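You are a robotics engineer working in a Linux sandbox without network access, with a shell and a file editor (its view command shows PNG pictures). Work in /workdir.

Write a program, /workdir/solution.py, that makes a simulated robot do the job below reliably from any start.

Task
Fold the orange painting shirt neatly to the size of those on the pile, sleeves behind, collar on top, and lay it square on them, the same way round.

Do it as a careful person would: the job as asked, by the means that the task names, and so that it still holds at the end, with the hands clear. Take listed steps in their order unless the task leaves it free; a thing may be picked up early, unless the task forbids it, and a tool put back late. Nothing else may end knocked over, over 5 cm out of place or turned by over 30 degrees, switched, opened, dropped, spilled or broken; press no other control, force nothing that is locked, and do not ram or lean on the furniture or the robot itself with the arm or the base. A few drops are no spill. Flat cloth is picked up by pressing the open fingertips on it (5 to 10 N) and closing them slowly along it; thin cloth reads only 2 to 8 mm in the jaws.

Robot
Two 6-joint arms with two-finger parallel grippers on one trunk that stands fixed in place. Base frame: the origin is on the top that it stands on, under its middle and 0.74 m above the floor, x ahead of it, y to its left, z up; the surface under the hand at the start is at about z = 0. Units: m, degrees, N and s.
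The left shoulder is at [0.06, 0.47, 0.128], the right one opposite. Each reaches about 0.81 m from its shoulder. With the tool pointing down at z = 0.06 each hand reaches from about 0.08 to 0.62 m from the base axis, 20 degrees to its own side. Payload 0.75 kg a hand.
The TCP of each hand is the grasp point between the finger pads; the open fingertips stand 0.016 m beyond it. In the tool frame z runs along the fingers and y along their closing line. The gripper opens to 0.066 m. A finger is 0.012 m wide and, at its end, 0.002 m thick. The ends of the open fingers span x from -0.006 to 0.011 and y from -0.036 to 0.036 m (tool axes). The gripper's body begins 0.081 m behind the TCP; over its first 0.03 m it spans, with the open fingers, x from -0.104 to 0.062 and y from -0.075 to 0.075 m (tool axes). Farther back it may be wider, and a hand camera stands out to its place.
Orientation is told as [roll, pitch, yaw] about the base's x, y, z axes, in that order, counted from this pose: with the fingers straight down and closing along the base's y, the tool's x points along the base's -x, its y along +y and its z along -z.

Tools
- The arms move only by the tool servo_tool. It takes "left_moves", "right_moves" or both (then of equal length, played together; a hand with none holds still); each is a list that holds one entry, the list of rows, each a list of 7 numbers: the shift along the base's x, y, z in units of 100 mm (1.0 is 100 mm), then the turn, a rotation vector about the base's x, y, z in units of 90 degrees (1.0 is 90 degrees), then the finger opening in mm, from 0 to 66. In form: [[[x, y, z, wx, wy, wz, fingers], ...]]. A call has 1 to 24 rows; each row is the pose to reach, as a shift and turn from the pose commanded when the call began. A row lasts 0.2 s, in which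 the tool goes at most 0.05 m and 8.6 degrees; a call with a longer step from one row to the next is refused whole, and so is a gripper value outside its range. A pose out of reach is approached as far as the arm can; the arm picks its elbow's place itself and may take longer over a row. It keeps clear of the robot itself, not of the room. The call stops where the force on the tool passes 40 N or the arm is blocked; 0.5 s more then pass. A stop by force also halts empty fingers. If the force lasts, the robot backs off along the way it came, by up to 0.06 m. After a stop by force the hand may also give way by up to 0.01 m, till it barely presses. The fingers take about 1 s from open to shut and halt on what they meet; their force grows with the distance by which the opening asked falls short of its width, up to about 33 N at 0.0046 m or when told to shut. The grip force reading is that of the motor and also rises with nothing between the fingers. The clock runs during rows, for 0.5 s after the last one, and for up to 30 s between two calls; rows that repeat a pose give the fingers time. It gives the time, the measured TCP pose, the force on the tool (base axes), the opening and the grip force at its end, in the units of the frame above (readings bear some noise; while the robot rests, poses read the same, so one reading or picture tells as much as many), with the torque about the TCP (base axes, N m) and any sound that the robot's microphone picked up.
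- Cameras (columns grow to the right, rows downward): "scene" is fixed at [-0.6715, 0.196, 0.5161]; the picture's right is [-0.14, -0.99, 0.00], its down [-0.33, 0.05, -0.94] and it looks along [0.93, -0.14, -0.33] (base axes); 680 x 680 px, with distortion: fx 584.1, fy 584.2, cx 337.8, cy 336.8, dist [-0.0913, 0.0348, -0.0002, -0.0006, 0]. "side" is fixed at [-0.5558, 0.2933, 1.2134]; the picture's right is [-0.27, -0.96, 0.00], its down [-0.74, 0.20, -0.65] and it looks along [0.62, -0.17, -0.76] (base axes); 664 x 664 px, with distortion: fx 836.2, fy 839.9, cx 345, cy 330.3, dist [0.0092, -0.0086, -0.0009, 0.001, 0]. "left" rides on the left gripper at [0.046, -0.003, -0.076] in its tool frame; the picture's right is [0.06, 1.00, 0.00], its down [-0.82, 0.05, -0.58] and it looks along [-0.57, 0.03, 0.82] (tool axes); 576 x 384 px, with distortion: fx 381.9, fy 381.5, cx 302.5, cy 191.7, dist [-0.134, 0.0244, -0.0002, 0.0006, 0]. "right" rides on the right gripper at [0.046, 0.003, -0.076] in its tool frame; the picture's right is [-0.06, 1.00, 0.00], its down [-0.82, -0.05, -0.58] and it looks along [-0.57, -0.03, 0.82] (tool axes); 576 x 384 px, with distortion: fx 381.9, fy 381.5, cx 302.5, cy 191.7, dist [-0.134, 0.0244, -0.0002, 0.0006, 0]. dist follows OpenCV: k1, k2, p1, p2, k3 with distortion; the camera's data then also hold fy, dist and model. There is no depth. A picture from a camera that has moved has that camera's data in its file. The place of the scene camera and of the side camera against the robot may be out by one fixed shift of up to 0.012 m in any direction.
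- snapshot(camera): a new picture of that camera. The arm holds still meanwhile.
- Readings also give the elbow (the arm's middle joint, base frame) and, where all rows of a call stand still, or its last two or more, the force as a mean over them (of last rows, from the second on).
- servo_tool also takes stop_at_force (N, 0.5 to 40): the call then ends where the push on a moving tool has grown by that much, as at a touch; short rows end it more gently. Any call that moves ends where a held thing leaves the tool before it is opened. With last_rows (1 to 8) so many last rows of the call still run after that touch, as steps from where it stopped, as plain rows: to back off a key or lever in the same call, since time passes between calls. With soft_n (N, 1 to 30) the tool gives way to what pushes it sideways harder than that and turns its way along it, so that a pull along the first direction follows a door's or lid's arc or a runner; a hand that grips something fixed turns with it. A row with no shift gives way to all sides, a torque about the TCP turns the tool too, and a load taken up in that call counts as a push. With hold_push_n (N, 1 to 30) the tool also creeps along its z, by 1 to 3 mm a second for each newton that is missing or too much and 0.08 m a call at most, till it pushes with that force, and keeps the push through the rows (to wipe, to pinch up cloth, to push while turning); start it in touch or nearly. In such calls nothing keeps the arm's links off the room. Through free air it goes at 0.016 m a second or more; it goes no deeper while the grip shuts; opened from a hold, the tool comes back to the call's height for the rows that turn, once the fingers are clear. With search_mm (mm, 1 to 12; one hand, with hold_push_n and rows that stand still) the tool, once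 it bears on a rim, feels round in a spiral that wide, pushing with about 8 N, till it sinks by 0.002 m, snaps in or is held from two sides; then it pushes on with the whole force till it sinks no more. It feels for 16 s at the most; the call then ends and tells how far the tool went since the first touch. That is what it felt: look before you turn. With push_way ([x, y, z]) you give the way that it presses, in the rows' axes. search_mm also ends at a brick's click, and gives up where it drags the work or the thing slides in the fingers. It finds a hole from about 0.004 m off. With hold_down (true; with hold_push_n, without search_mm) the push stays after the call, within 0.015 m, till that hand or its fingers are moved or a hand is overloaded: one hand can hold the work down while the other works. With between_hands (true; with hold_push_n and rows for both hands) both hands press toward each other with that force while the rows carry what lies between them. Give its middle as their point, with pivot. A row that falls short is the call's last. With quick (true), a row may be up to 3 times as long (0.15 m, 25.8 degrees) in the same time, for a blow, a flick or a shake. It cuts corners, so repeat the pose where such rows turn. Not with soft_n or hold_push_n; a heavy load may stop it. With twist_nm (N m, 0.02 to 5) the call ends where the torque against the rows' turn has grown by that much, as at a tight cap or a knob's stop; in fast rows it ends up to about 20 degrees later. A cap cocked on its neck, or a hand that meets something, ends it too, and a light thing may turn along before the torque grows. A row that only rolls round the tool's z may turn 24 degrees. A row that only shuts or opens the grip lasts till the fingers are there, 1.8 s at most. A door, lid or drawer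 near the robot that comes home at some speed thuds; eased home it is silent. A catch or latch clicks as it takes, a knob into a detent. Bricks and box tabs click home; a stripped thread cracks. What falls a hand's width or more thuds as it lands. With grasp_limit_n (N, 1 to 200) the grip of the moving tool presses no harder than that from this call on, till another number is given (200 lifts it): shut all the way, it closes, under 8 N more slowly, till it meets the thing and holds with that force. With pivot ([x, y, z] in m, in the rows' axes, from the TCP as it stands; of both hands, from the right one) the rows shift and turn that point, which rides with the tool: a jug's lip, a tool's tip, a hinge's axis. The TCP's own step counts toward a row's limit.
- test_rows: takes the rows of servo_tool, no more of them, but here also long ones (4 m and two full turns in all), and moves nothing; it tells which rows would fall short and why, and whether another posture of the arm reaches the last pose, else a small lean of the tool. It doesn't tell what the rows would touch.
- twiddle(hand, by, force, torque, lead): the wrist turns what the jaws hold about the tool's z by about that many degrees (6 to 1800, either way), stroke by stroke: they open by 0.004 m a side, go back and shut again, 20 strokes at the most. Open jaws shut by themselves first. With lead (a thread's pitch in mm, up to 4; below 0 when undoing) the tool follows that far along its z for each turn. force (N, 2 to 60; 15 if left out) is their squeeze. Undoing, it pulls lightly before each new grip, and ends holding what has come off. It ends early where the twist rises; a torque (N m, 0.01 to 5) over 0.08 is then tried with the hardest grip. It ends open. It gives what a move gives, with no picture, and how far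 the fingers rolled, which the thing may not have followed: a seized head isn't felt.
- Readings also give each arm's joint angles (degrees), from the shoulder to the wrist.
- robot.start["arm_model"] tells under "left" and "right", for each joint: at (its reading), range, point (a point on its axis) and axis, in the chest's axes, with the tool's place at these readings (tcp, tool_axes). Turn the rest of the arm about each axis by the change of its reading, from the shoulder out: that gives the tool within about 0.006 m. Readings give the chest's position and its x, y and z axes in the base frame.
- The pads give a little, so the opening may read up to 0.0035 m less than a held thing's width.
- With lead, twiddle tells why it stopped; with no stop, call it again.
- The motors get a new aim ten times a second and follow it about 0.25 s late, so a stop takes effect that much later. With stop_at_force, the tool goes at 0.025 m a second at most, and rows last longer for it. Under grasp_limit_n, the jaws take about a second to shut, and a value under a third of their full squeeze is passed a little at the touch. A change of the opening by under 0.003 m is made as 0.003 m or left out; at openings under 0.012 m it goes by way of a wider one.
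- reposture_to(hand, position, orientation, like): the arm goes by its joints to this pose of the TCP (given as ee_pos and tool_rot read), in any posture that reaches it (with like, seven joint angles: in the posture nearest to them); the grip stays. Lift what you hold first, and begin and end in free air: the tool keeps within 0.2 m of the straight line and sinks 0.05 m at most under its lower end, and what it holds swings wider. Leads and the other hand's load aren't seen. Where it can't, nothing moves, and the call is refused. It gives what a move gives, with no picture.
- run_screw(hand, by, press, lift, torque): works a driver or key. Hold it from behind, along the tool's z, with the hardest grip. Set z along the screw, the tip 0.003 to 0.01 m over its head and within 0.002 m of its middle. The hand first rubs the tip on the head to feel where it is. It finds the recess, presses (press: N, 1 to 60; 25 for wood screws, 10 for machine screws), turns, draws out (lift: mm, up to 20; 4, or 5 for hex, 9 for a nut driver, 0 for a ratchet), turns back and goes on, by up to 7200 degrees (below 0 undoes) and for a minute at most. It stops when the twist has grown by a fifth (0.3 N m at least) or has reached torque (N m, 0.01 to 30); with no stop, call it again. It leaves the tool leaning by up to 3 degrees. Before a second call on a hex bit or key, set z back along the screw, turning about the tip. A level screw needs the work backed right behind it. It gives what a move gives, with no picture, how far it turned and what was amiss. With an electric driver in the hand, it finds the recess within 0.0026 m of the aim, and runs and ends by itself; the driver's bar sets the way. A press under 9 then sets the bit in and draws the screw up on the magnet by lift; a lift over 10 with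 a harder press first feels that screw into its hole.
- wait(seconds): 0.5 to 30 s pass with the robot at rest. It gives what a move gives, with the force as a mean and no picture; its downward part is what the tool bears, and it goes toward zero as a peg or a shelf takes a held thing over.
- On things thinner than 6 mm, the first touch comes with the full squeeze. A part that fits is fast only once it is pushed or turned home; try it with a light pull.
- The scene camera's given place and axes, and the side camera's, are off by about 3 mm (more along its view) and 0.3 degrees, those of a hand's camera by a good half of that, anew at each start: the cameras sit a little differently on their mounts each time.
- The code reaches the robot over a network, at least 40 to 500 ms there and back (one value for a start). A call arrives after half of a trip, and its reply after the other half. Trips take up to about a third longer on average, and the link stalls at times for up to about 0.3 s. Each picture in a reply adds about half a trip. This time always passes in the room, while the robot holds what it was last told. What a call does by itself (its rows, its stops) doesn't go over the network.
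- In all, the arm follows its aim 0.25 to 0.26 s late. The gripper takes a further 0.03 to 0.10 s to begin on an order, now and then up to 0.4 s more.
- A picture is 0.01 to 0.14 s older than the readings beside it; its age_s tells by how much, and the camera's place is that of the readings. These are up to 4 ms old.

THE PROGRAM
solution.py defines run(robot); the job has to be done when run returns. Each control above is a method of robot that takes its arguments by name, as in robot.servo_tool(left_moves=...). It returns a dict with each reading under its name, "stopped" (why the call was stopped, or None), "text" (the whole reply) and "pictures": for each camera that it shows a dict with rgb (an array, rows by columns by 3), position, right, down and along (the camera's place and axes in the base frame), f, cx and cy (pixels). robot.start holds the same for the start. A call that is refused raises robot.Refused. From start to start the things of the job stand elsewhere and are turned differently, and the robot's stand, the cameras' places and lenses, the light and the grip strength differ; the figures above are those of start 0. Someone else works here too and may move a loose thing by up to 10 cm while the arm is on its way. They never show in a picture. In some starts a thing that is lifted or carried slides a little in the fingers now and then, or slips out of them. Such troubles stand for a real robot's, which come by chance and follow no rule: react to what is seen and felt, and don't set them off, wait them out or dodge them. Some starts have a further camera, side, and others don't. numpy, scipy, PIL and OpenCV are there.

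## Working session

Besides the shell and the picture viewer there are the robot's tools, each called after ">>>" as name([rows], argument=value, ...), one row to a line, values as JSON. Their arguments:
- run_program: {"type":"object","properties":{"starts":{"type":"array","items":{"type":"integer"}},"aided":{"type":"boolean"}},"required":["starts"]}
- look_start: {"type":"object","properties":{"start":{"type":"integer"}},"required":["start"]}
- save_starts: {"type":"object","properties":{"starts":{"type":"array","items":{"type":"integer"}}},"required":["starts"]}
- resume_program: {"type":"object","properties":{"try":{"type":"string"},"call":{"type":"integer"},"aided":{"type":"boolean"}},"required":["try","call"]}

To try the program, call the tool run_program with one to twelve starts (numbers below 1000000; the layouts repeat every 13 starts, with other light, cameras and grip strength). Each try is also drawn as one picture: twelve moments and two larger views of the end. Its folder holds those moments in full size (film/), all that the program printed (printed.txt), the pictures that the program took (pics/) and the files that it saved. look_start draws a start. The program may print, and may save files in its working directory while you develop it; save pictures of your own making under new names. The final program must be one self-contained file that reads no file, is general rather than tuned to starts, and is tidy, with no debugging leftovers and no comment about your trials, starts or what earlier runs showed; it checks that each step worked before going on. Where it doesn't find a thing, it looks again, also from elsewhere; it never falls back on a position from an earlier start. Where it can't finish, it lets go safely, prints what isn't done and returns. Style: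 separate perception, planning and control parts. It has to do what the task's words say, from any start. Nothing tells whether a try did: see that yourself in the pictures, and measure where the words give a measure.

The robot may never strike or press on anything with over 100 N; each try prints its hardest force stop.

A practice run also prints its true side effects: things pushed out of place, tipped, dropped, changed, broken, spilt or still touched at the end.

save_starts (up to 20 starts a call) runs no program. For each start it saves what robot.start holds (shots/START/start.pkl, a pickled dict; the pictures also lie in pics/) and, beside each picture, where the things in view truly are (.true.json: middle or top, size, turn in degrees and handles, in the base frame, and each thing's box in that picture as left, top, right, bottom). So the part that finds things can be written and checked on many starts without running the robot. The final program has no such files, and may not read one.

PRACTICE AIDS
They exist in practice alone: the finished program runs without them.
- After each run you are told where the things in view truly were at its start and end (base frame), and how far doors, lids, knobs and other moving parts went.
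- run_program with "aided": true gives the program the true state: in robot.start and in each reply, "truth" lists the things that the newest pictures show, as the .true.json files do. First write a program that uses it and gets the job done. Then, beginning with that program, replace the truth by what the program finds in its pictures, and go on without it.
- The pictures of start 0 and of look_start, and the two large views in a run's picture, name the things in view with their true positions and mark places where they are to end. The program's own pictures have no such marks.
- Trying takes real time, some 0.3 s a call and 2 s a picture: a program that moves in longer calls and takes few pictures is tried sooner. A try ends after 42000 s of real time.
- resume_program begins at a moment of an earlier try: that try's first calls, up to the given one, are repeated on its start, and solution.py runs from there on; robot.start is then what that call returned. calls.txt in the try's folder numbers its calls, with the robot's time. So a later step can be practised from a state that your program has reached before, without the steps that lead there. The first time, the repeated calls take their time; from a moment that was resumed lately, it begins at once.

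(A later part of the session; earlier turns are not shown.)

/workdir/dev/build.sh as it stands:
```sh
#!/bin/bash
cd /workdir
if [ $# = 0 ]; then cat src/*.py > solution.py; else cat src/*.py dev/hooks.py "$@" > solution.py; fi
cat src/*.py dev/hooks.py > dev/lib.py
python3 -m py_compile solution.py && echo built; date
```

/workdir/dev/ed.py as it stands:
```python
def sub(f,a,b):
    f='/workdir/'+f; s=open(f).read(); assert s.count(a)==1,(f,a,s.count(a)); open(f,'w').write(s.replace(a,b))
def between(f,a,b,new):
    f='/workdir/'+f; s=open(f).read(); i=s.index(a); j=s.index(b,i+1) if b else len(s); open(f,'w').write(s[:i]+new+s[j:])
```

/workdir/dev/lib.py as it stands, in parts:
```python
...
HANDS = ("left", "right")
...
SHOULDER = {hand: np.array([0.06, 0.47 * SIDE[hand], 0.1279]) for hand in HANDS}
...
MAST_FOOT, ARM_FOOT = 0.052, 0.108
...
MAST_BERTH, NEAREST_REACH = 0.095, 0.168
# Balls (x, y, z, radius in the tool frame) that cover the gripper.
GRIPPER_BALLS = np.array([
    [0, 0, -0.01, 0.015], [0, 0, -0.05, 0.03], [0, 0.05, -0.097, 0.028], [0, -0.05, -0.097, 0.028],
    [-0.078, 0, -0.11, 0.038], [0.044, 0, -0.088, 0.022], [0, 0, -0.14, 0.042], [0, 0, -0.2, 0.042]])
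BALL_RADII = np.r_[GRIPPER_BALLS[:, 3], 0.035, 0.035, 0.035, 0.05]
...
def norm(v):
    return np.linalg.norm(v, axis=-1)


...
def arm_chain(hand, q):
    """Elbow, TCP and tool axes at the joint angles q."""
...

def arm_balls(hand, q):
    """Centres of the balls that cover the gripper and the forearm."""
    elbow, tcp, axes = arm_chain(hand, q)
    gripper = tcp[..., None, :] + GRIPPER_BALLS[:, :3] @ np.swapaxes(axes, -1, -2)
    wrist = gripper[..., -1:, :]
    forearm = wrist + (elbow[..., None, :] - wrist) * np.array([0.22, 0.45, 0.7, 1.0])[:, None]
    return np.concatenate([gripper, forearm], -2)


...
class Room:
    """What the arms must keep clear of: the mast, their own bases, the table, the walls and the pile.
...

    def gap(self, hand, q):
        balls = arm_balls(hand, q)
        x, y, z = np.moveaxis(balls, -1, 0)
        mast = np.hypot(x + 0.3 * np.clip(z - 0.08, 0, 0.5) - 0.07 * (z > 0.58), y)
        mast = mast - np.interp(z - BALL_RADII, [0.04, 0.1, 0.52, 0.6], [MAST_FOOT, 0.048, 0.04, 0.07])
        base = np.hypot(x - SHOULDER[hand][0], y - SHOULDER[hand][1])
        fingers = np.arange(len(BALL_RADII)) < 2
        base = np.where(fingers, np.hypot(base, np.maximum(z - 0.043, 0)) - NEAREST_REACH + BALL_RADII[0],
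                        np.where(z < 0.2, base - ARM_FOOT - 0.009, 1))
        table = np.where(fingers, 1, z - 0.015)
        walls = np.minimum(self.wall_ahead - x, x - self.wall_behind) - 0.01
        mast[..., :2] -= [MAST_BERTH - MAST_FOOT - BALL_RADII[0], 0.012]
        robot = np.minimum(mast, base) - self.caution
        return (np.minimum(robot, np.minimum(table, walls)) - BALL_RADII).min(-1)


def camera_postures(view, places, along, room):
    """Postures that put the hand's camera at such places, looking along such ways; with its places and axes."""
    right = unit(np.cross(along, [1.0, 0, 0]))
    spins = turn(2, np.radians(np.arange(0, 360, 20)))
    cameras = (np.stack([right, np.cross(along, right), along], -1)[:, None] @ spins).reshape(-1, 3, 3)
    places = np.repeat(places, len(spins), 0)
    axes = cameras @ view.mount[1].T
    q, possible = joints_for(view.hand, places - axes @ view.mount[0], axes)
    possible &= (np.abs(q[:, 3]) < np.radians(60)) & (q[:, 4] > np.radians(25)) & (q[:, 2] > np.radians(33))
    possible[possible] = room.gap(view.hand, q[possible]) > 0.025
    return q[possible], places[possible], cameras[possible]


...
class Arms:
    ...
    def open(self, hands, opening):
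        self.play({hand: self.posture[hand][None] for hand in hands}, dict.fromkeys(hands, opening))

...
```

>>> run_program(starts=[0,1,2], aided=true)

```text
start 0: the program ran to its end; ended at 50 s after 401 calls; force stops 0; side effects: none; picture: runs/025_start0/film.png
truly, at the start (base frame, m): orange painting shirt middle [0.197, 0.194, 0.028], its own corners (two of the hem, then the upper outer ends) [[0.133, 0.184, 0.002], [0.195, 0.116, 0.002], [0.234, 0.104, 0.001], [0.123, 0.25, 0.001]], the middle of its top edge [0.297, 0.217, 0.002], 20% lying open; folded orange shirt middle [0.241, -0.158, 0.031], turned -83.0 degrees; folded orange shirt middle [0.253, -0.148, 0.01], turned -86.0 degrees
truly, at the end (base frame, m): orange painting shirt middle [0.197, 0.194, 0.028], its own corners (two of the hem, then the upper outer ends) [[0.133, 0.184, 0.002], [0.195, 0.116, 0.002], [0.234, 0.104, 0.001], [0.123, 0.25, 0.001]], the middle of its top edge [0.297, 0.217, 0.002], 20% lying open; folded orange shirt middle [0.241, -0.158, 0.031], turned -83.0 degrees; folded orange shirt middle [0.253, -0.148, 0.01], turned -86.0 degrees
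400

start 1: the program ran to its end; ended at 80 s after 401 calls; force stops 0; side effects: none; picture: runs/025_start1/film.png
truly, at the start (base frame, m): orange painting shirt middle [0.127, 0.1, 0.028], its own corners (two of the hem, then the upper outer ends) [[0.069, 0.13, 0.002], [0.08, 0.039, 0.002], [0.105, 0.006, 0.001], [0.1, 0.189, 0.001]], the middle of its top edge [0.221, 0.06, 0.002], 21% lying open; folded orange shirt middle [0.136, -0.265, 0.031], turned -100.0 degrees; folded orange shirt middle [0.145, -0.267, 0.01], turned -103.0 degrees
truly, at the end (base frame, m): orange painting shirt middle [0.127, 0.1, 0.028], its own corners (two of the hem, then the upper outer ends) [[0.069, 0.13, 0.002], [0.08, 0.039, 0.002], [0.105, 0.006, 0.001], [0.1, 0.189, 0.001]], the middle of its top edge [0.221, 0.06, 0.002], 21% lying open; folded orange shirt middle [0.136, -0.265, 0.031], turned -100.0 degrees; folded orange shirt middle [0.145, -0.267, 0.01], turned -103.0 degrees
400

start 2: the program ran to its end; ended at 132 s after 401 calls; force stops 0; side effects: none; picture: runs/025_start2/film.png
truly, at the start (base frame, m): orange painting shirt middle [0.191, -0.222, 0.028], its own corners (two of the hem, then the upper outer ends) [[0.256, -0.231, 0.002], [0.216, -0.148, 0.002], [0.182, -0.126, 0.001], [0.246, -0.297, 0.001]], the middle of its top edge [0.09, -0.215, 0.002], 21% lying open; orange paint pot middle [0.349, 0.74, 0.024], turned -90.0 degrees; folded orange shirt middle [0.21, 0.25, 0.031], turned 77.0 degrees; black paint pot middle [0.275, 0.74, 0.024], turned -90.0 degrees; folded orange shirt middle [0.2, 0.25, 0.01], turned 74.0 degrees; blue paint pot middle [0.201, 0.74, 0.024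], turned -90.0 degrees; purple paint pot middle [0.386, 0.81, 0.024], turned -90.0 degrees; yellow paint pot middle [0.238, 0.81, 0.024], turned -90.0 degrees; green paint pot middle [0.127, 0.74, 0.024], turned -90.0 degrees; red paint pot middle [0.164, 0.81, 0.024], turned -90.0 degrees
truly, at the end (base frame, m): orange painting shirt middle [0.191, -0.222, 0.028], its own corners (two of the hem, then the upper outer ends) [[0.256, -0.231, 0.002], [0.216, -0.148, 0.002], [0.182, -0.126, 0.001], [0.246, -0.297, 0.001]], the middle of its top edge [0.09, -0.215, 0.002], 21% lying open; orange paint pot middle [0.349, 0.74, 0.024], turned -90.0 degrees; folded orange shirt middle [0.21, 0.25, 0.031], turned 77.0 degrees; black paint pot middle [0.275, 0.74, 0.024], turned -90.0 degrees; folded orange shirt middle [0.2, 0.25, 0.01], turned 74.0 degrees; blue paint pot middle [0.201, 0.74, 0.024], turned -90.0 degrees; purple paint pot middle [0.386, 0.81, 0.024], turned -90.0 degrees; yellow paint pot middle [0.238, 0.81, 0.024], turned -90.0 degrees; green paint pot middle [0.127, 0.74, 0.024], turned -90.0 degrees; red paint pot middle [0.164, 0.81, 0.024], turned -90.0 degrees
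400
```

```bash
cd /workdir/dev; cp /tmp/body.pkl /tmp/body24.pkl; sed -i 's/024_/025_/' t_body2.py; ./py t_body2.py | head -9
```

```text
Counter({(False, "the arm would meet the robot's body"): 498, (True, "the arm would meet the robot's body"): 277, (False, None): 156, (False, 'joint 6 at its end (1 is at the shoulder)'): 96, (True, 'joint 6 at its end (1 is at the shoulder)'): 94, (True, None): 77, (True, 'the arm is stretched'): 2})
base 4 gap at refusal pct [-0.082 -0.06  -0.045 -0.036 -0.015 -0.006] 169
base 26 gap at refusal pct [-0.081 -0.051 -0.04  -0.031 -0.015 -0.005] 161
base 44 gap at refusal pct [-0.074 -0.044 -0.033 -0.024 -0.012 -0.006] 165Traceback (most recent call last):
  File "/workdir/dev/t_body2.py", line 22, in <module>
    for w in (4,26,44,60): print('mast' if m else 'base',w,'gap at refusal pct',np.percentile(G[Y&(M==m)&(W==w)],[5,25,50,75,95,100]).round(3),(Y&(M==m)&(W==w)).sum())
                                                                                ~~~~~~~~~~~~~^^^^^^^^^^^^^^^^^^^^^^^^^^^^^^^^^^^^^^^^
    return _quantile_unchecked(
        a, q, axis, out, overwrite_input, method, keepdims, weights)
    return _ureduce(a,
                    func=_quantile_ureduce_func,
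    ...<5 lines>...
                    overwrite_input=overwrite_input,
                    method=method)
    r = func(a, **kwargs)
    result = _quantile(arr,
                       quantiles=q,
    ...<2 lines>...
                       out=out,
                       weights=wgt)
    slices_having_nans = np.isnan(arr[-1, ...])
                                  ~~~^^^^^^^^^
IndexError: index -1 is out of bounds for axis 0 with size 0
```

```bash
cd /workdir; cp -r src /workdir/src_023; cat dev/ed.py; grep -n "MAST_BERTH\|NEAREST_REACH\|MAST_FOOT\|ARM_FOOT\|BALL_RADII\|OPEN_HAND\|\.gap(" src/*.py dev/hooks.py dev/fake.py | cut -c1-170; cat src/12_bench.py
```

```text
def sub(f,a,b):
    f='/workdir/'+f; s=open(f).read(); assert s.count(a)==1,(f,a,s.count(a)); open(f,'w').write(s.replace(a,b))
def between(f,a,b,new):
    f='/workdir/'+f; s=open(f).read(); i=s.index(a); j=s.index(b,i+1) if b else len(s); open(f,'w').write(s[:i]+new+s[j:])
src/00_geometry.py:28:MAST_FOOT, ARM_FOOT = 0.052, 0.108
src/00_geometry.py:30:MAST_BERTH, NEAREST_REACH = 0.095, 0.168
src/00_geometry.py:35:BALL_RADII = np.r_[GRIPPER_BALLS[:, 3], 0.035, 0.035, 0.035, 0.05]
src/00_geometry.py:36:OPEN_HAND_RADII = np.r_[0.042, 0.055, BALL_RADII[2:]]
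src/00_geometry.py:164:    gaps = norm(left[..., :, None, :] - right[..., None, :, :]) - OPEN_HAND_RADII[:, None] - OPEN_HAND_RADII
src/12_bench.py:121:        return np.min([norm(xy) - MAST_FOOT, self.pile.distance(xy) - 0.012,
src/12_bench.py:123:                       *[norm(xy - SHOULDER[hand][:2]) - ARM_FOOT for hand in HANDS]], 0)
src/14_shirt.py:102:        free = free[(self.bench.on_table(free) > 0.026) & (norm(free) > MAST_BERTH + 0.005)]
src/14_shirt.py:110:        fit &= norm(line + 0.01 * outward) > MAST_BERTH - 0.017 + depth
src/20_reach.py:29:        mast = mast - np.interp(z - BALL_RADII, [0.04, 0.1, 0.52, 0.6], [MAST_FOOT, 0.048, 0.04, 0.07])
src/20_reach.py:31:        fingers = np.arange(len(BALL_RADII)) < 2
src/20_reach.py:32:        base = np.where(fingers, np.hypot(base, np.maximum(z - 0.043, 0)) - NEAREST_REACH + BALL_RADII[0],
src/20_reach.py:33:                        np.where(z < 0.2, base - ARM_FOOT - 0.009, 1))
src/20_reach.py:36:        mast[..., :2] -= [MAST_BERTH - MAST_FOOT - BALL_RADII[0], 0.012]
src/20_reach.py:38:        return (np.minimum(robot, np.minimum(table, walls)) - BALL_RADII).min(-1)
src/20_reach.py:50:    possible[possible] = room.gap(view.hand, q[possible]) > 0.025
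src/20_reach.py:59:    own_side = (side * arm_balls(view.hand, q)[..., 1] - BALL_RADII).min(-1) > 0.03
src/20_reach.py:111:            gaps += [room.gap(hand, q) - 0.015, arm_balls(hand, q)[..., 2] - BALL_RADII - 0.09]
src/20_reach.py:185:    gap = room.gap(hand, q[possible])
src/20_reach.py:191:        crowding = 40 * np.clip((beyond + BALL_RADII).max(-1) + 0.01, 0, 1)
src/25_moves.py:109:        cost += 20 * np.maximum(NEAREST_REACH + 0.012 - norm(tips[..., :2] - SHOULDER[hand][:2]).min(1), 0)
src/25_moves.py:110:        cost += 20 * np.maximum(MAST_BERTH + 0.02 - norm(tips[..., :2]).min(1), 0)
dev/hooks.py:170:        pair={hand:q,OTHER[hand]:PARKED}; ok=(gap_between_arms(pair['left'],pair['right'])>.05)&((arm_balls(hand,q)[...,2]-BALL_RADII).min(-1)>.095)
# ======================================================================================
# Perception: the pile and the table
# ======================================================================================

USUAL_PILE_HEIGHT = 0.036
FLOWER_TO_COLLAR = 0.18
# The rounded rear end and sides of a shirt on the pile reach this much farther than they are seen to from above.
ROUND_END, ROUND_SIDES = 0.013, 0.004
TABLE_HALF_WIDTH = 0.55


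def find_chest(view, height, near=None):
    """The frame of a folded shirt's top (from its flower toward its collar), or None."""
    flower = find_flower(view, height, near)
    if flower is None:
        return None
    angles = np.radians(np.arange(0, 360, 2.5))
    rings = at_height(flower + np.arange(0.028, 0.042, 0.001)[:, None, None] * heading(angles), height)
    if view.sample(rings, clear_of_fingers(view)).min() < 255:
        return None
    petal = np.angle(-(view.sample(rings)[..., 1] * np.exp(8j * angles)).sum()) / 8
    frames = [Frame(flower, wrap(petal + i * np.pi / 4)) for i in range(8)]
    shoulders = lattice([0.075, -0.065], [0.14, 0.065], 0.005)
    shares = [is_orange(view.sample(at_height(frame.to_table(shoulders), height))).mean() for frame in frames]
    return frames[np.argmax(shares)] if max(shares) > 0.85 else None


def measure_top(view, chest, height):
    """How far a folded shirt reaches behind its flower and how wide it is; None unless it is seen whole."""
    local = lattice([-0.12, -0.15], [0.22, 0.15], CELL)
    points = at_height(chest.to_table(local), height)
    cloth = blobs(is_orange(view.sample(points)), 1)[0]
    clear = view.sample(points, clear_of_fingers(view)) == 255
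    if not ndimage.binary_erosion(clear, iterations=2)[cloth].all():
        return None
    band = cloth[np.abs(local[:, 0, 0] - 0.1) < 0.03]
    width = 2 * CELL * min(np.median(half.sum(1)) for half in np.array_split(band, 2, axis=1))
    return ROUND_END - np.percentile(local[cloth][:, 0], 0.3), ROUND_SIDES + width


class Pile:
    """The folded shirts. Their frame lies at the top one's flower and heads toward its collar."""

    def __init__(self, frame, height, tail, width):
        self.frame, self.height, self.tail, self.width = frame, height, tail, width
        self.length = tail + FLOWER_TO_COLLAR

    def corners(self, margin=0.0):
        half = self.width / 2 + margin
        return self.frame.to_table(box([-self.tail - margin, -half], [FLOWER_TO_COLLAR + margin, half]))

    def distance(self, xy):
        middle = [(FLOWER_TO_COLLAR - self.tail) / 2, 0]
        excess = np.abs(self.frame.to_local(xy) - middle) - [self.length / 2, self.width / 2]
        return norm(np.maximum(excess, 0)) + np.minimum(excess.max(-1), 0)

    def shadow(self, view, height):
        """The cells of the plane at that height which the pile covers or hides from the camera."""
        corners, camera = self.corners(0.014), view.position
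        cast = camera[:2] + (corners - camera[:2]) * (camera[2] - height) / (camera[2] - self.height)
        return polygon_mask(hull(np.vstack([corners, cast])))


def find_pile(views, height, near=None):
    """The pile, placed by the view that looks most steeply down on it, or None."""
    found = []
    for view in views:
        chest = find_chest(view, height, near)
        size = chest and measure_top(view, chest, height)
        if size and 0.02 < size[0] < 0.1 and 0.14 < size[1] < 0.25:
            found.append((unit(view.position - at_height(chest.origin, height))[2], chest, size))
    if not found:
        return None
    _, chest, _ = max(found, key=lambda entry: entry[0])
    return Pile(chest, height, *np.percentile([size for _, _, size in found], 25, axis=0))


def find_table_ends(views):
    """The x of the table's back and front ends, each with whether a wall may stand there."""
    steps, counts, falls = (np.zeros(MAP_SHAPE[0]) for _ in range(3))
    points, rows = at_height(MAP_XY, 0), MAP_XY[:, 0, 0]
    for view in views:
        rgb = view.sample(points)
        usable = (view.sample(points, clear_of_fingers(view)) == 255) & ~is_orange(rgb)
        usable &= (unit(view.position - points)[..., 2] > 0.5) & (np.abs(MAP_XY[..., 1]) < 0.4)
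        usable = morph(usable, cv2.MORPH_ERODE, 10)
        shade = cv2.blur(np.log(rgb.mean(-1) + 8), (9, 1))
        steps += (usable & (np.ptp([np.roll(shade, i, 0) for i in range(-3, 4)], axis=0) > 0.1)).sum(1)
        falls += (usable & (np.abs(np.roll(shade, 8, 0) - np.roll(shade, -8, 0)) > 0.5)).sum(1)
        counts += usable.sum(1)
    steps, falls = steps / (counts + 10), falls / (counts + 10)
    ends = []
    for outward in (np.nonzero(rows < -0.02)[0][::-1], np.nonzero(rows > 0.3)[0]):
        edge = outward[steps[outward] > 0.6]
        if len(edge):
            edge = edge[np.abs(edge - edge[0]) <= 8]
            ends.append((rows[edge].mean(), falls[edge].mean() < 0.5))
        else:
            ends.append((rows[[outward[0], *outward[counts[outward] > 30]][-1]], True))
    return ends


class Bench:
    """The table with the pile. The folder is the hand on the free half, the stacker the one beside the pile."""

    def __init__(self, pile, ends):
        self.pile = pile
        (self.back, wall_behind), (self.front, wall_ahead) = ends
        self.walls = self.back - (0 if wall_behind else 0.2), self.front + (0 if wall_ahead else 0.25)
        self.folder = "left" if pile.corners().mean(0)[1] < 0 else "right"
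        self.stacker = OTHER[self.folder]
        self.side = SIDE[self.folder]

    def on_table(self, xy):
        """How far points lie inside the table's rim."""
        x, y = np.moveaxis(xy, -1, 0)
        return np.minimum(np.minimum(x - self.back, self.front - x), TABLE_HALF_WIDTH - np.abs(y))

    def clearance(self, xy):
        """How far points are from what stands on the table or beside it."""
        return np.min([norm(xy) - MAST_FOOT, self.pile.distance(xy) - 0.012,
                       xy[..., 0] - self.walls[0], self.walls[1] - xy[..., 0],
                       *[norm(xy - SHOULDER[hand][:2]) - ARM_FOOT for hand in HANDS]], 0)
```

```bash
cd /workdir/dev; cat > /tmp/e.py <<'E'
from ed import *
sub('src/00_geometry.py','''# Balls (x, y, z, radius in the tool frame) that cover the gripper.
GRIPPER_BALLS = np.array([
    [0, 0, -0.01, 0.015], [0, 0, -0.05, 0.03], [0, 0.05, -0.097, 0.028], [0, -0.05, -0.097, 0.028],''','''# Balls (x, y, z, radius in the tool frame) that cover the gripper; the first two go with the fingers.
GRIPPER_BALLS = np.array([
    [0, 0.003, -0.026, 0.028], [0, -0.003, -0.026, 0.028], [0, 0.05, -0.097, 0.028], [0, -0.05, -0.097, 0.028],''')
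sub('src/00_geometry.py','OPEN_HAND_RADII = np.r_[0.042, 0.055, BALL_RADII[2:]]','OPEN_HAND_RADII = np.r_[0.047, 0.047, BALL_RADII[2:]]')
sub('src/00_geometry.py','''def arm_balls(hand, q):
    """Centres of the balls that cover the gripper and the forearm."""
    elbow, tcp, axes = arm_chain(hand, q)
''','''def arm_balls(hand, q, opening=0.0):
    """Centres of the balls that cover the gripper and the forearm."""
    elbow, tcp, axes = arm_chain(hand, q)
''')
sub('src/00_geometry.py','''np.swapaxes(axes, -1, -2)
    wrist''','''np.swapaxes(axes, -1, -2)
    gripper[..., :2, :] += np.multiply.outer(opening, [[0.5], [-0.5]]) * axes[..., None, :, 1]
    wrist''')
between('src/20_reach.py','    def gap(self, hand, q):','def camera_postures','''    def gap(self, hand, q, opening=0.066):
        def beside(axis, radius, top):
            return np.hypot(np.maximum(norm(balls[..., :2] - axis) - radius, 0), np.maximum(z - top, 0))

        balls, foot = arm_balls(hand, q, opening), SHOULDER[hand][:2]
        x, y, z = np.moveaxis(balls, -1, 0)
        pole = np.hypot(x + 0.3 * np.clip(z - 0.08, 0, 0.5) - 0.07 * (z > 0.58), y)
        robot = np.min([pole - np.interp(z - BALL_RADII, [0.52, 0.6], [0.04, 0.07]), beside(0, MAST_FOOT, 0.08),
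                        beside(foot, ARM_FOOT + 0.012, 0.09), beside(foot, 0.07, 0.19)], 0) - self.caution
        table = np.where(np.arange(len(BALL_RADII)) < 2, 1, z - 0.015)
        walls = np.minimum(self.wall_ahead - x, x - self.wall_behind) - 0.005
        return (np.minimum(robot, np.minimum(table, walls)) - BALL_RADII).min(-1)


''')
E
./py /tmp/e.py; ./build.sh dev/x9.py; cat > t_body4.py <<'E'
from lib import *
import pickle
np.set_printoptions(precision=3,suppress=True,linewidth=200)
for f in ('/tmp/body24.pkl','/tmp/body.pkl'):
    H,Q,M,W,Y,B,P,A,G,SH=pickle.load(open(f,'rb')); W=W*0+66 if '24' in f else W
    for h in HANDS: i=H==h; G[i]=Room(-1,1).gap(h,Q[i],W[i]/1e3)
    for m in (0,1):
        for w in np.unique(W): s=Y&(M==m)&(W==w); print(m,w,np.percentile(G[s],[5,25,50,75,95,99,100]),s.sum())
    k=np.nonzero(Y&(G>0.002))[0]; print(np.c_[M[k],W[k],G[k],P[k]-SH[k]*~M[k,None],A[k][:,:,2]][:14])
E
./py t_body4.py
```

```text
built
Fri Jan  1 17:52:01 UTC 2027
0 66 [-0.028 -0.021 -0.016 -0.01  -0.003  0.003  0.01 ] 854
1 66 [-0.034 -0.025 -0.019 -0.013 -0.006 -0.001  0.006] 499
[[ 1.    66.     0.006  0.057 -0.004  0.106 -0.438 -0.434 -0.787]
 [ 0.    66.     0.01  -0.03  -0.135  0.106  0.118 -0.046 -0.992]
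 [ 0.    66.     0.003  0.095  0.084  0.106  0.111 -0.423 -0.899]
 [ 0.    66.     0.008 -0.046 -0.131  0.108  0.64  -0.089 -0.763]
 [ 0.    66.     0.002 -0.015 -0.135  0.106  0.023 -0.001 -1.   ]
 [ 0.    66.     0.007  0.123  0.02   0.107 -0.122  0.23  -0.966]
 [ 0.    66.     0.007 -0.026 -0.105  0.106  0.183  0.349 -0.919]
 [ 1.    66.     0.006  0.076 -0.002  0.045 -0.68  -0.191 -0.708]
 [ 0.    66.     0.009  0.012 -0.131  0.106  0.018  0.038 -0.999]
 [ 0.    66.     0.004  0.169  0.1    0.069  0.204  0.679 -0.705]
 [ 0.    66.     0.005  0.172 -0.073  0.048  0.426  0.369 -0.826]
 [ 0.    66.     0.004 -0.001  0.126  0.105  0.345 -0.618 -0.706]
 [ 0.    66.     0.003  0.184 -0.044  0.07   0.481  0.036 -0.876]]
0 4 [-0.028 -0.022 -0.018 -0.014 -0.007 -0.002  0.007] 169
0 26 [-0.028 -0.021 -0.018 -0.012 -0.004  0.001  0.005] 161
0 44 [-0.028 -0.021 -0.017 -0.012 -0.004  0.002  0.005] 165
1 4 [-0.035 -0.028 -0.021 -0.014 -0.008 -0.005 -0.005] 75
1 26 [-0.033 -0.024 -0.019 -0.013 -0.008 -0.006 -0.006] 87
1 44 [-0.031 -0.024 -0.017 -0.011 -0.005  0.     0.001] 104
[[ 0.     4.     0.007 -0.015 -0.114  0.105 -0.13   0.597 -0.792]
 [ 0.    26.     0.005  0.102 -0.031  0.105 -0.422 -0.072 -0.904]
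 [ 0.    44.     0.005  0.02  -0.123  0.106  0.187  0.065 -0.98 ]
 [ 0.    44.     0.005  0.058 -0.188  0.071  0.429 -0.426 -0.796]]
```

```bash
cd /workdir; wc -l src/*; cat src/20_reach.py
```

```text
   205 src/00_geometry.py
   189 src/10_seeing.py
   125 src/12_bench.py
   349 src/14_shirt.py
   260 src/20_reach.py
   323 src/25_moves.py
   143 src/27_folds.py
   205 src/30_control.py
   280 src/40_job.py
  2079 total
# ======================================================================================
# Planning: postures and paths of the arms
# ======================================================================================

PARKED = np.radians([25, -42, 100, 0, 105, 0])
YAWS = np.radians(np.arange(-180, 180, 10))
LEANS = np.radians(np.arange(-110, 111, 5))
TIP = np.array([0.002, 0.0, FINGERTIP])
EASY_SPAN = 0.58


class Room:
    """What the arms must keep clear of: the mast, their own bases, the table, the walls and the pile.

    The caution widens the berth round the robot's own parts after a move has fallen short.
    """

    def __init__(self, wall_behind=-0.2, wall_ahead=0.56, pile=None):
        self.wall_ahead, self.wall_behind, self.pile, self.caution = wall_ahead, wall_behind, pile, 0.0

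    def floor(self, xy):
        """How high the fingertips have to stay so as not to push the pile."""
        return (self.pile.height + 0.012) * np.clip((0.035 - self.pile.distance(xy)) / 0.02, 0, 1)

    def gap(self, hand, q, opening=0.066):
        def beside(axis, radius, top):
            return np.hypot(np.maximum(norm(balls[..., :2] - axis) - radius, 0), np.maximum(z - top, 0))

        balls, foot = arm_balls(hand, q, opening), SHOULDER[hand][:2]
        x, y, z = np.moveaxis(balls, -1, 0)
        pole = np.hypot(x + 0.3 * np.clip(z - 0.08, 0, 0.5) - 0.07 * (z > 0.58), y)
        robot = np.min([pole - np.interp(z - BALL_RADII, [0.52, 0.6], [0.04, 0.07]), beside(0, MAST_FOOT, 0.08),
                        beside(foot, ARM_FOOT + 0.012, 0.09), beside(foot, 0.07, 0.19)], 0) - self.caution
        table = np.where(np.arange(len(BALL_RADII)) < 2, 1, z - 0.015)
        walls = np.minimum(self.wall_ahead - x, x - self.wall_behind) - 0.005
        return (np.minimum(robot, np.minimum(table, walls)) - BALL_RADII).min(-1)


def camera_postures(view, places, along, room):
    """Postures that put the hand's camera at such places, looking along such ways; with its places and axes."""
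    right = unit(np.cross(along, [1.0, 0, 0]))
    spins = turn(2, np.radians(np.arange(0, 360, 20)))
    cameras = (np.stack([right, np.cross(along, right), along], -1)[:, None] @ spins).reshape(-1, 3, 3)
    places = np.repeat(places, len(spins), 0)
    axes = cameras @ view.mount[1].T
    q, possible = joints_for(view.hand, places - axes @ view.mount[0], axes)
    possible &= (np.abs(q[:, 3]) < np.radians(60)) & (q[:, 4] > np.radians(25)) & (q[:, 2] > np.radians(33))
    possible[possible] = room.gap(view.hand, q[possible]) > 0.025
    return q[possible], places[possible], cameras[possible]


def calibration_postures(view, flower, room, seed):
    """Postures on the hand's own side that look at the print from all round, in the order of the wrist's roll."""
    side = SIDE[view.hand]
    places = lattice([0.1, -0.1, 0.22], [0.45, 0.45, 0.57], 0.05).reshape(-1, 3) * [1, side, 1]
    q, places, _ = camera_postures(view, places, unit(flower - places), room)
    own_side = (side * arm_balls(view.hand, q)[..., 1] - BALL_RADII).min(-1) > 0.03
    easy = (q[:, 0] > np.radians(-40)) & (q[:, 0] < np.radians(100)) & (q[:, 2] < np.radians(145))
    steepness = np.where(own_side & easy, unit(places - flower)[:, 2], 0)
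    q = q[steepness > min(0.55, 0.8 * steepness.max())]
    scaled = q * [2, 2, 1.5, 1.5, 1.5, 0.7]
    chosen = [np.random.default_rng(seed).integers(len(q))]
    while len(chosen) < 8:
        chosen.append(np.argmax(norm(scaled[:, None] - scaled[chosen]).min(1)))
    return sorted(q[chosen], key=lambda posture: posture[5])


class Lookouts:
    """The postures from which a hand's camera looks down on the table while the other arm is parked."""

    def __init__(self, view, room):
        self.view, self.clear = copy.copy(view), clear_of_fingers(view)
        spots = lattice([0.04, -0.07], [0.46, 0.42], 0.07).reshape(-1, 2) * [1, SIDE[view.hand]]
        places = np.vstack([at_height(spots, height) for height in (0.44, 0.56)])
        ways = unit(at_height(np.vstack([[0, 0], 0.35 * heading(np.arange(6) * np.pi / 3)]), -1))
        q, places, axes = camera_postures(
            view, np.repeat(places, len(ways), 0), np.tile(ways, (len(places), 1)), room)
        pair = {view.hand: q, OTHER[view.hand]: PARKED}
        free = gap_between_arms(pair["left"], pair["right"]) > 0.08
        self.q, self.view.position, self.view.axes = q[free], places[free, None], axes[free]

    def best(self, points, now, used):
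        """The posture that sees most of the points most steeply and is unlike those used, with its worth."""
        columns, rows = np.moveaxis(self.view.project(points).astype(int), -1, 0)
        seen = self.clear[rows.clip(0, self.clear.shape[0] - 1), columns.clip(0, self.clear.shape[1] - 1)] > 0
        steepness = unit(self.view.position - points)[..., 2]
        worth = (seen * np.where(steepness > 0.81, steepness, 0.3 * steepness)).mean(1)
        worth -= 0.01 * np.abs(self.q - now).max(1)
        for posture in used:
            worth -= np.abs(self.q - posture).max(1) < 0.3
        return worth.max(), self.q[np.argmax(worth)]


def joint_ramp(start, end):
    """Rows, by hand, that go straight in the joints at the pace of free moves."""
    count = 1
    for hand in HANDS:
        tcp, axes = tool_pose(hand, np.linspace(start[hand], end[hand], 13))
        count = max(count, 12 * norm(np.diff(tcp, axis=0)).max() / 0.085,
                    12 * norm(turn_between(axes[:-1], axes[1:])).max() / np.radians(21))
    return {hand: np.linspace(start[hand], end[hand], int(np.ceil(count)) + 1)[1:] for hand in HANDS}


def free_route(start, goal, room, fixed=()):
    """Rows from one pair of postures to another that keep clear of everything; fixed hands stay put."""
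    def margins(postures):
        gaps = [gap_between_arms(postures["left"], postures["right"]) - 0.04]
        for hand, q in postures.items():
            gaps += [room.gap(hand, q) - 0.015, arm_balls(hand, q)[..., 2] - BALL_RADII - 0.09]
        return np.array([np.min(gap) for gap in gaps])

    def drawn_back(hand, share, amount, swinging):
        q = start[hand] + share * (goal[hand] - start[hand])
        swing = swinging * (np.minimum(q[0], PARKED[0]) - q[0])
        return q if hand in fixed else q + amount * np.r_[swing, (PARKED - q)[1:5], 0]

    def detours():
        yield []
        for shares in ([(0.5, 0.5)], [(1, 0)], [(0, 1)], [(0.15, 0.15), (0.85, 0.85)], [(0, 0), (1, 1)]):
            for amounts in sorted(itertools.product((0, 0.3, 0.6, 1), repeat=2), key=sum):
                for swinging in (0.5, 0):
                    yield [{hand: drawn_back(hand, share[i], amounts[i], swinging) for i, hand in enumerate(HANDS)}
                           for share in shares]

    start, goal = ({hand: postures[hand] for hand in HANDS} for postures in (start, goal))
    allowed = np.minimum(np.minimum(margins(start), margins(goal)) - 0.004, 0)
    best, least = None, 0.012
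    for detour in detours():
        legs = list(zip([start] + detour, detour + [goal]))
        way = {hand: np.concatenate([np.linspace(a[hand], b[hand], 40) for a, b in legs]) for hand in HANDS}
        lack = (allowed - margins(way)).max()
        if lack < least:
            best, least = legs, lack
        if lack <= 0:
            break
    if best is None:
        raise Trouble("no free way for the arms")
    ramps = [joint_ramp(*leg) for leg in best]
    return {hand: np.concatenate([ramp[hand] for ramp in ramps]) for hand in HANDS}


class Stroke:
    """A path of one hand's fingertips, from rows of x, y, z, the tool's yaw and how firmly that is to be kept.

    The slants (plane vectors, radians) tell which way the tool tilts from straight down. Up to the row of a pinch
    the hand stands off the path along its closing line; after it, the tool swings outward as far as the reach asks.
    """

    def __init__(self, hand, rows, pinch=-np.inf, slants=(0, 0), standoff=(0, 0)):
        self.points, self.yaw, self.firmness, self.pinch = rows[:, :3], rows[:, 3], rows[:, 4], pinch
        self.standoffs = (np.arange(len(rows)) <= pinch)[:, None] * at_height(standoff, 0)
        reach, tool = self.points - SHOULDER[hand], TOOL_LENGTH + FINGERTIP
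        outward = unit(reach[:, :2])
        kink = np.arccos(np.clip((norm(reach) ** 2 + tool ** 2 - EASY_SPAN ** 2) / (2 * tool * norm(reach)), -1, 0.9))
        swing = np.clip(np.arccos(-unit(reach)[:, 2]) - kink - (outward * slants).sum(-1), 0, 1.3)
        swing *= np.clip((np.arange(len(rows)) - pinch) / 4, 0, 1)
        self.tilts = Rotation.from_rotvec(at_height(-across(slants + swing[:, None] * outward), 0)).as_matrix()

    def pose(self, index, twist, lean):
        axes = self.tilts[index] @ tool_axes(self.yaw[index] + twist, lean)
        closing = unit(axes[..., 1] * [1, 1, 0])
        tips = self.points[index] + closing * (closing * self.standoffs[index]).sum(-1, keepdims=True)
        return tcp_at(tips, axes), axes


def tcp_at(tips, axes):
    """Where the TCP is when the lower edge of the fingertips is at these points."""
    return tips - axes @ TIP + 0.007 * np.abs(axes[..., 2:, 0]) * UP


def posture_costs(hand, stroke, room, other):
    """For each point of a stroke and each way to hold the tool: how awkward that is (inf if impossible).

    other is the other arm's track of joint angles, or its stroke if that is yet to be planned, or None.
    """
    tcp, axes = stroke.pose(np.arange(len(stroke.points))[:, None, None], YAWS[:, None], LEANS)
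    q, possible = joints_for(hand, tcp, axes)
    if stroke.pinch >= 0:
        pressed = tcp[stroke.pinch] - stroke.standoffs[0] - 0.008 * UP
        possible[stroke.pinch] &= joints_for(hand, pressed, axes[stroke.pinch])[1]
    cost = (8 * stroke.firmness[:, None] * wrap(YAWS, np.pi) ** 2)[..., None] + 0.5 * LEANS ** 2
    possible &= cost < 12
    gap = room.gap(hand, q[possible])
    index = np.nonzero(possible)[0]
    crowding = 0
    if isinstance(other, Stroke):
        way = (other.points - stroke.points)[index, None]
        beyond = ((arm_balls(hand, q[possible]) - stroke.points[index, None] - way / 2) * unit(way)).sum(-1)
        crowding = 40 * np.clip((beyond + BALL_RADII).max(-1) + 0.01, 0, 1)
    elif other is not None:
        pair = {hand: q[possible], OTHER[hand]: other[index]}
        gap = np.minimum(gap, gap_between_arms(pair["left"], pair["right"]) - 0.015 - room.caution)
    slack = np.minimum(q[possible] - JOINT_MIN, JOINT_MAX - q[possible]).min(-1)
    extra = np.full(cost.shape, np.inf)
    tight = crowding + 60 * np.clip(0.02 - gap, 0, 1) + 6 * np.clip(0.12 - slack, 0, 1) + 0.02 * q[possible, 5] ** 2
    extra[possible] = np.where(gap > 0, tight, np.inf)
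    return cost + extra, q


def plan_stroke(hand, stroke, room, other=None, start_q=None):
    """Joint angles along a stroke, with the tool turned and leaned as little as the reach allows, and the cost."""
    costs, q = posture_costs(hand, stroke, room, other)
    total = costs[0]
    if start_q is not None:
        apart = np.where(np.isfinite(total), np.abs(q[0] - start_q).max(-1), np.inf)
        total = np.where(apart <= apart.min(), total, np.inf)
    moves = list(itertools.product(range(-1, 2), range(-3, 4)))
    origins = []
    for cost, before, after in zip(costs[1:], q[..., 3::2], q[1:, ..., 3::2]):
        padded = np.pad(np.dstack([total, before]), ((0, 0), (3, 3), (0, 0)), constant_values=np.inf)
        options = np.array([np.roll(padded, move, (0, 1))[:, 3:-3] for move in moves])
        rolls = np.abs(options[..., 1:] - after).max(-1)
        options = np.where(rolls < 0.8, options[..., 0] + (np.square(moves) @ [0.12, 0.08])[:, None, None], np.inf)
        origins.append(options.argmin(0))
        total = options.min(0) + cost
    if not np.isfinite(total.min()):
        raise Trouble(f"the {hand} hand cannot follow the path")
    states = [np.array(np.unravel_index(total.argmin(), total.shape))]
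    for origin in origins[::-1]:
        states.append(states[-1] - moves[origin[states[-1][0] % len(YAWS), states[-1][1]]])
    states = np.array(states[::-1])
    coarse = q[np.arange(len(states)), states[:, 0] % len(YAWS), states[:, 1]]
    eased = ndimage.gaussian_filter1d(states.astype(float), 1.0, axis=0, mode="nearest")
    offsets = [YAWS[0], LEANS[0]] + eased * [YAWS[1] - YAWS[0], LEANS[1] - LEANS[0]]
    fine, possible = joints_for(hand, *stroke.pose(np.arange(len(states)), *offsets.T))
    possible &= np.abs(fine - coarse).max(-1) < 0.5
    return np.where(possible[:, None], fine, coarse), total.min() / len(states)


def plan_strokes(strokes, room, now=None):
    """Joint angles for strokes of equal length that are played together, and the cost.

    now holds the postures of hands that go on from where they are, or that stay there.
    """
    now = now or {}
    count = len(next(iter(strokes.values())).points)
    tracks = {hand: np.tile(q, (count, 1)) for hand, q in now.items() if hand not in strokes}
    farthest_first = sorted(strokes, key=lambda hand: -norm(strokes[hand].points - SHOULDER[hand]).max())
    total = 0
    for hand in farthest_first:
        other = tracks.get(OTHER[hand], strokes.get(OTHER[hand]))
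        tracks[hand], cost = plan_stroke(hand, strokes[hand], room, other, now.get(hand))
        total += cost
    return {hand: tracks[hand] for hand in strokes}, total


def waypoint(points, yaw, firmness):
    """The rows of all hands' strokes at one moment."""
    return np.column_stack([points, *np.broadcast_arrays(yaw, firmness, points[:, 0])[:2]])


def trace(waypoints):
    """Rows (moment by hand by column) that lead through the waypoints, all hands in step."""
    rows = [np.array(waypoints[:1])]
    for a, b in zip(waypoints, waypoints[1:]):
        count = max(norm((b - a)[:, :3]).max() / 0.041, np.abs(b - a)[:, 3].max() / np.radians(14), 1)
        rows.append(np.linspace(a, b, int(np.ceil(count)) + 1)[1:])
    return np.concatenate(rows)
```

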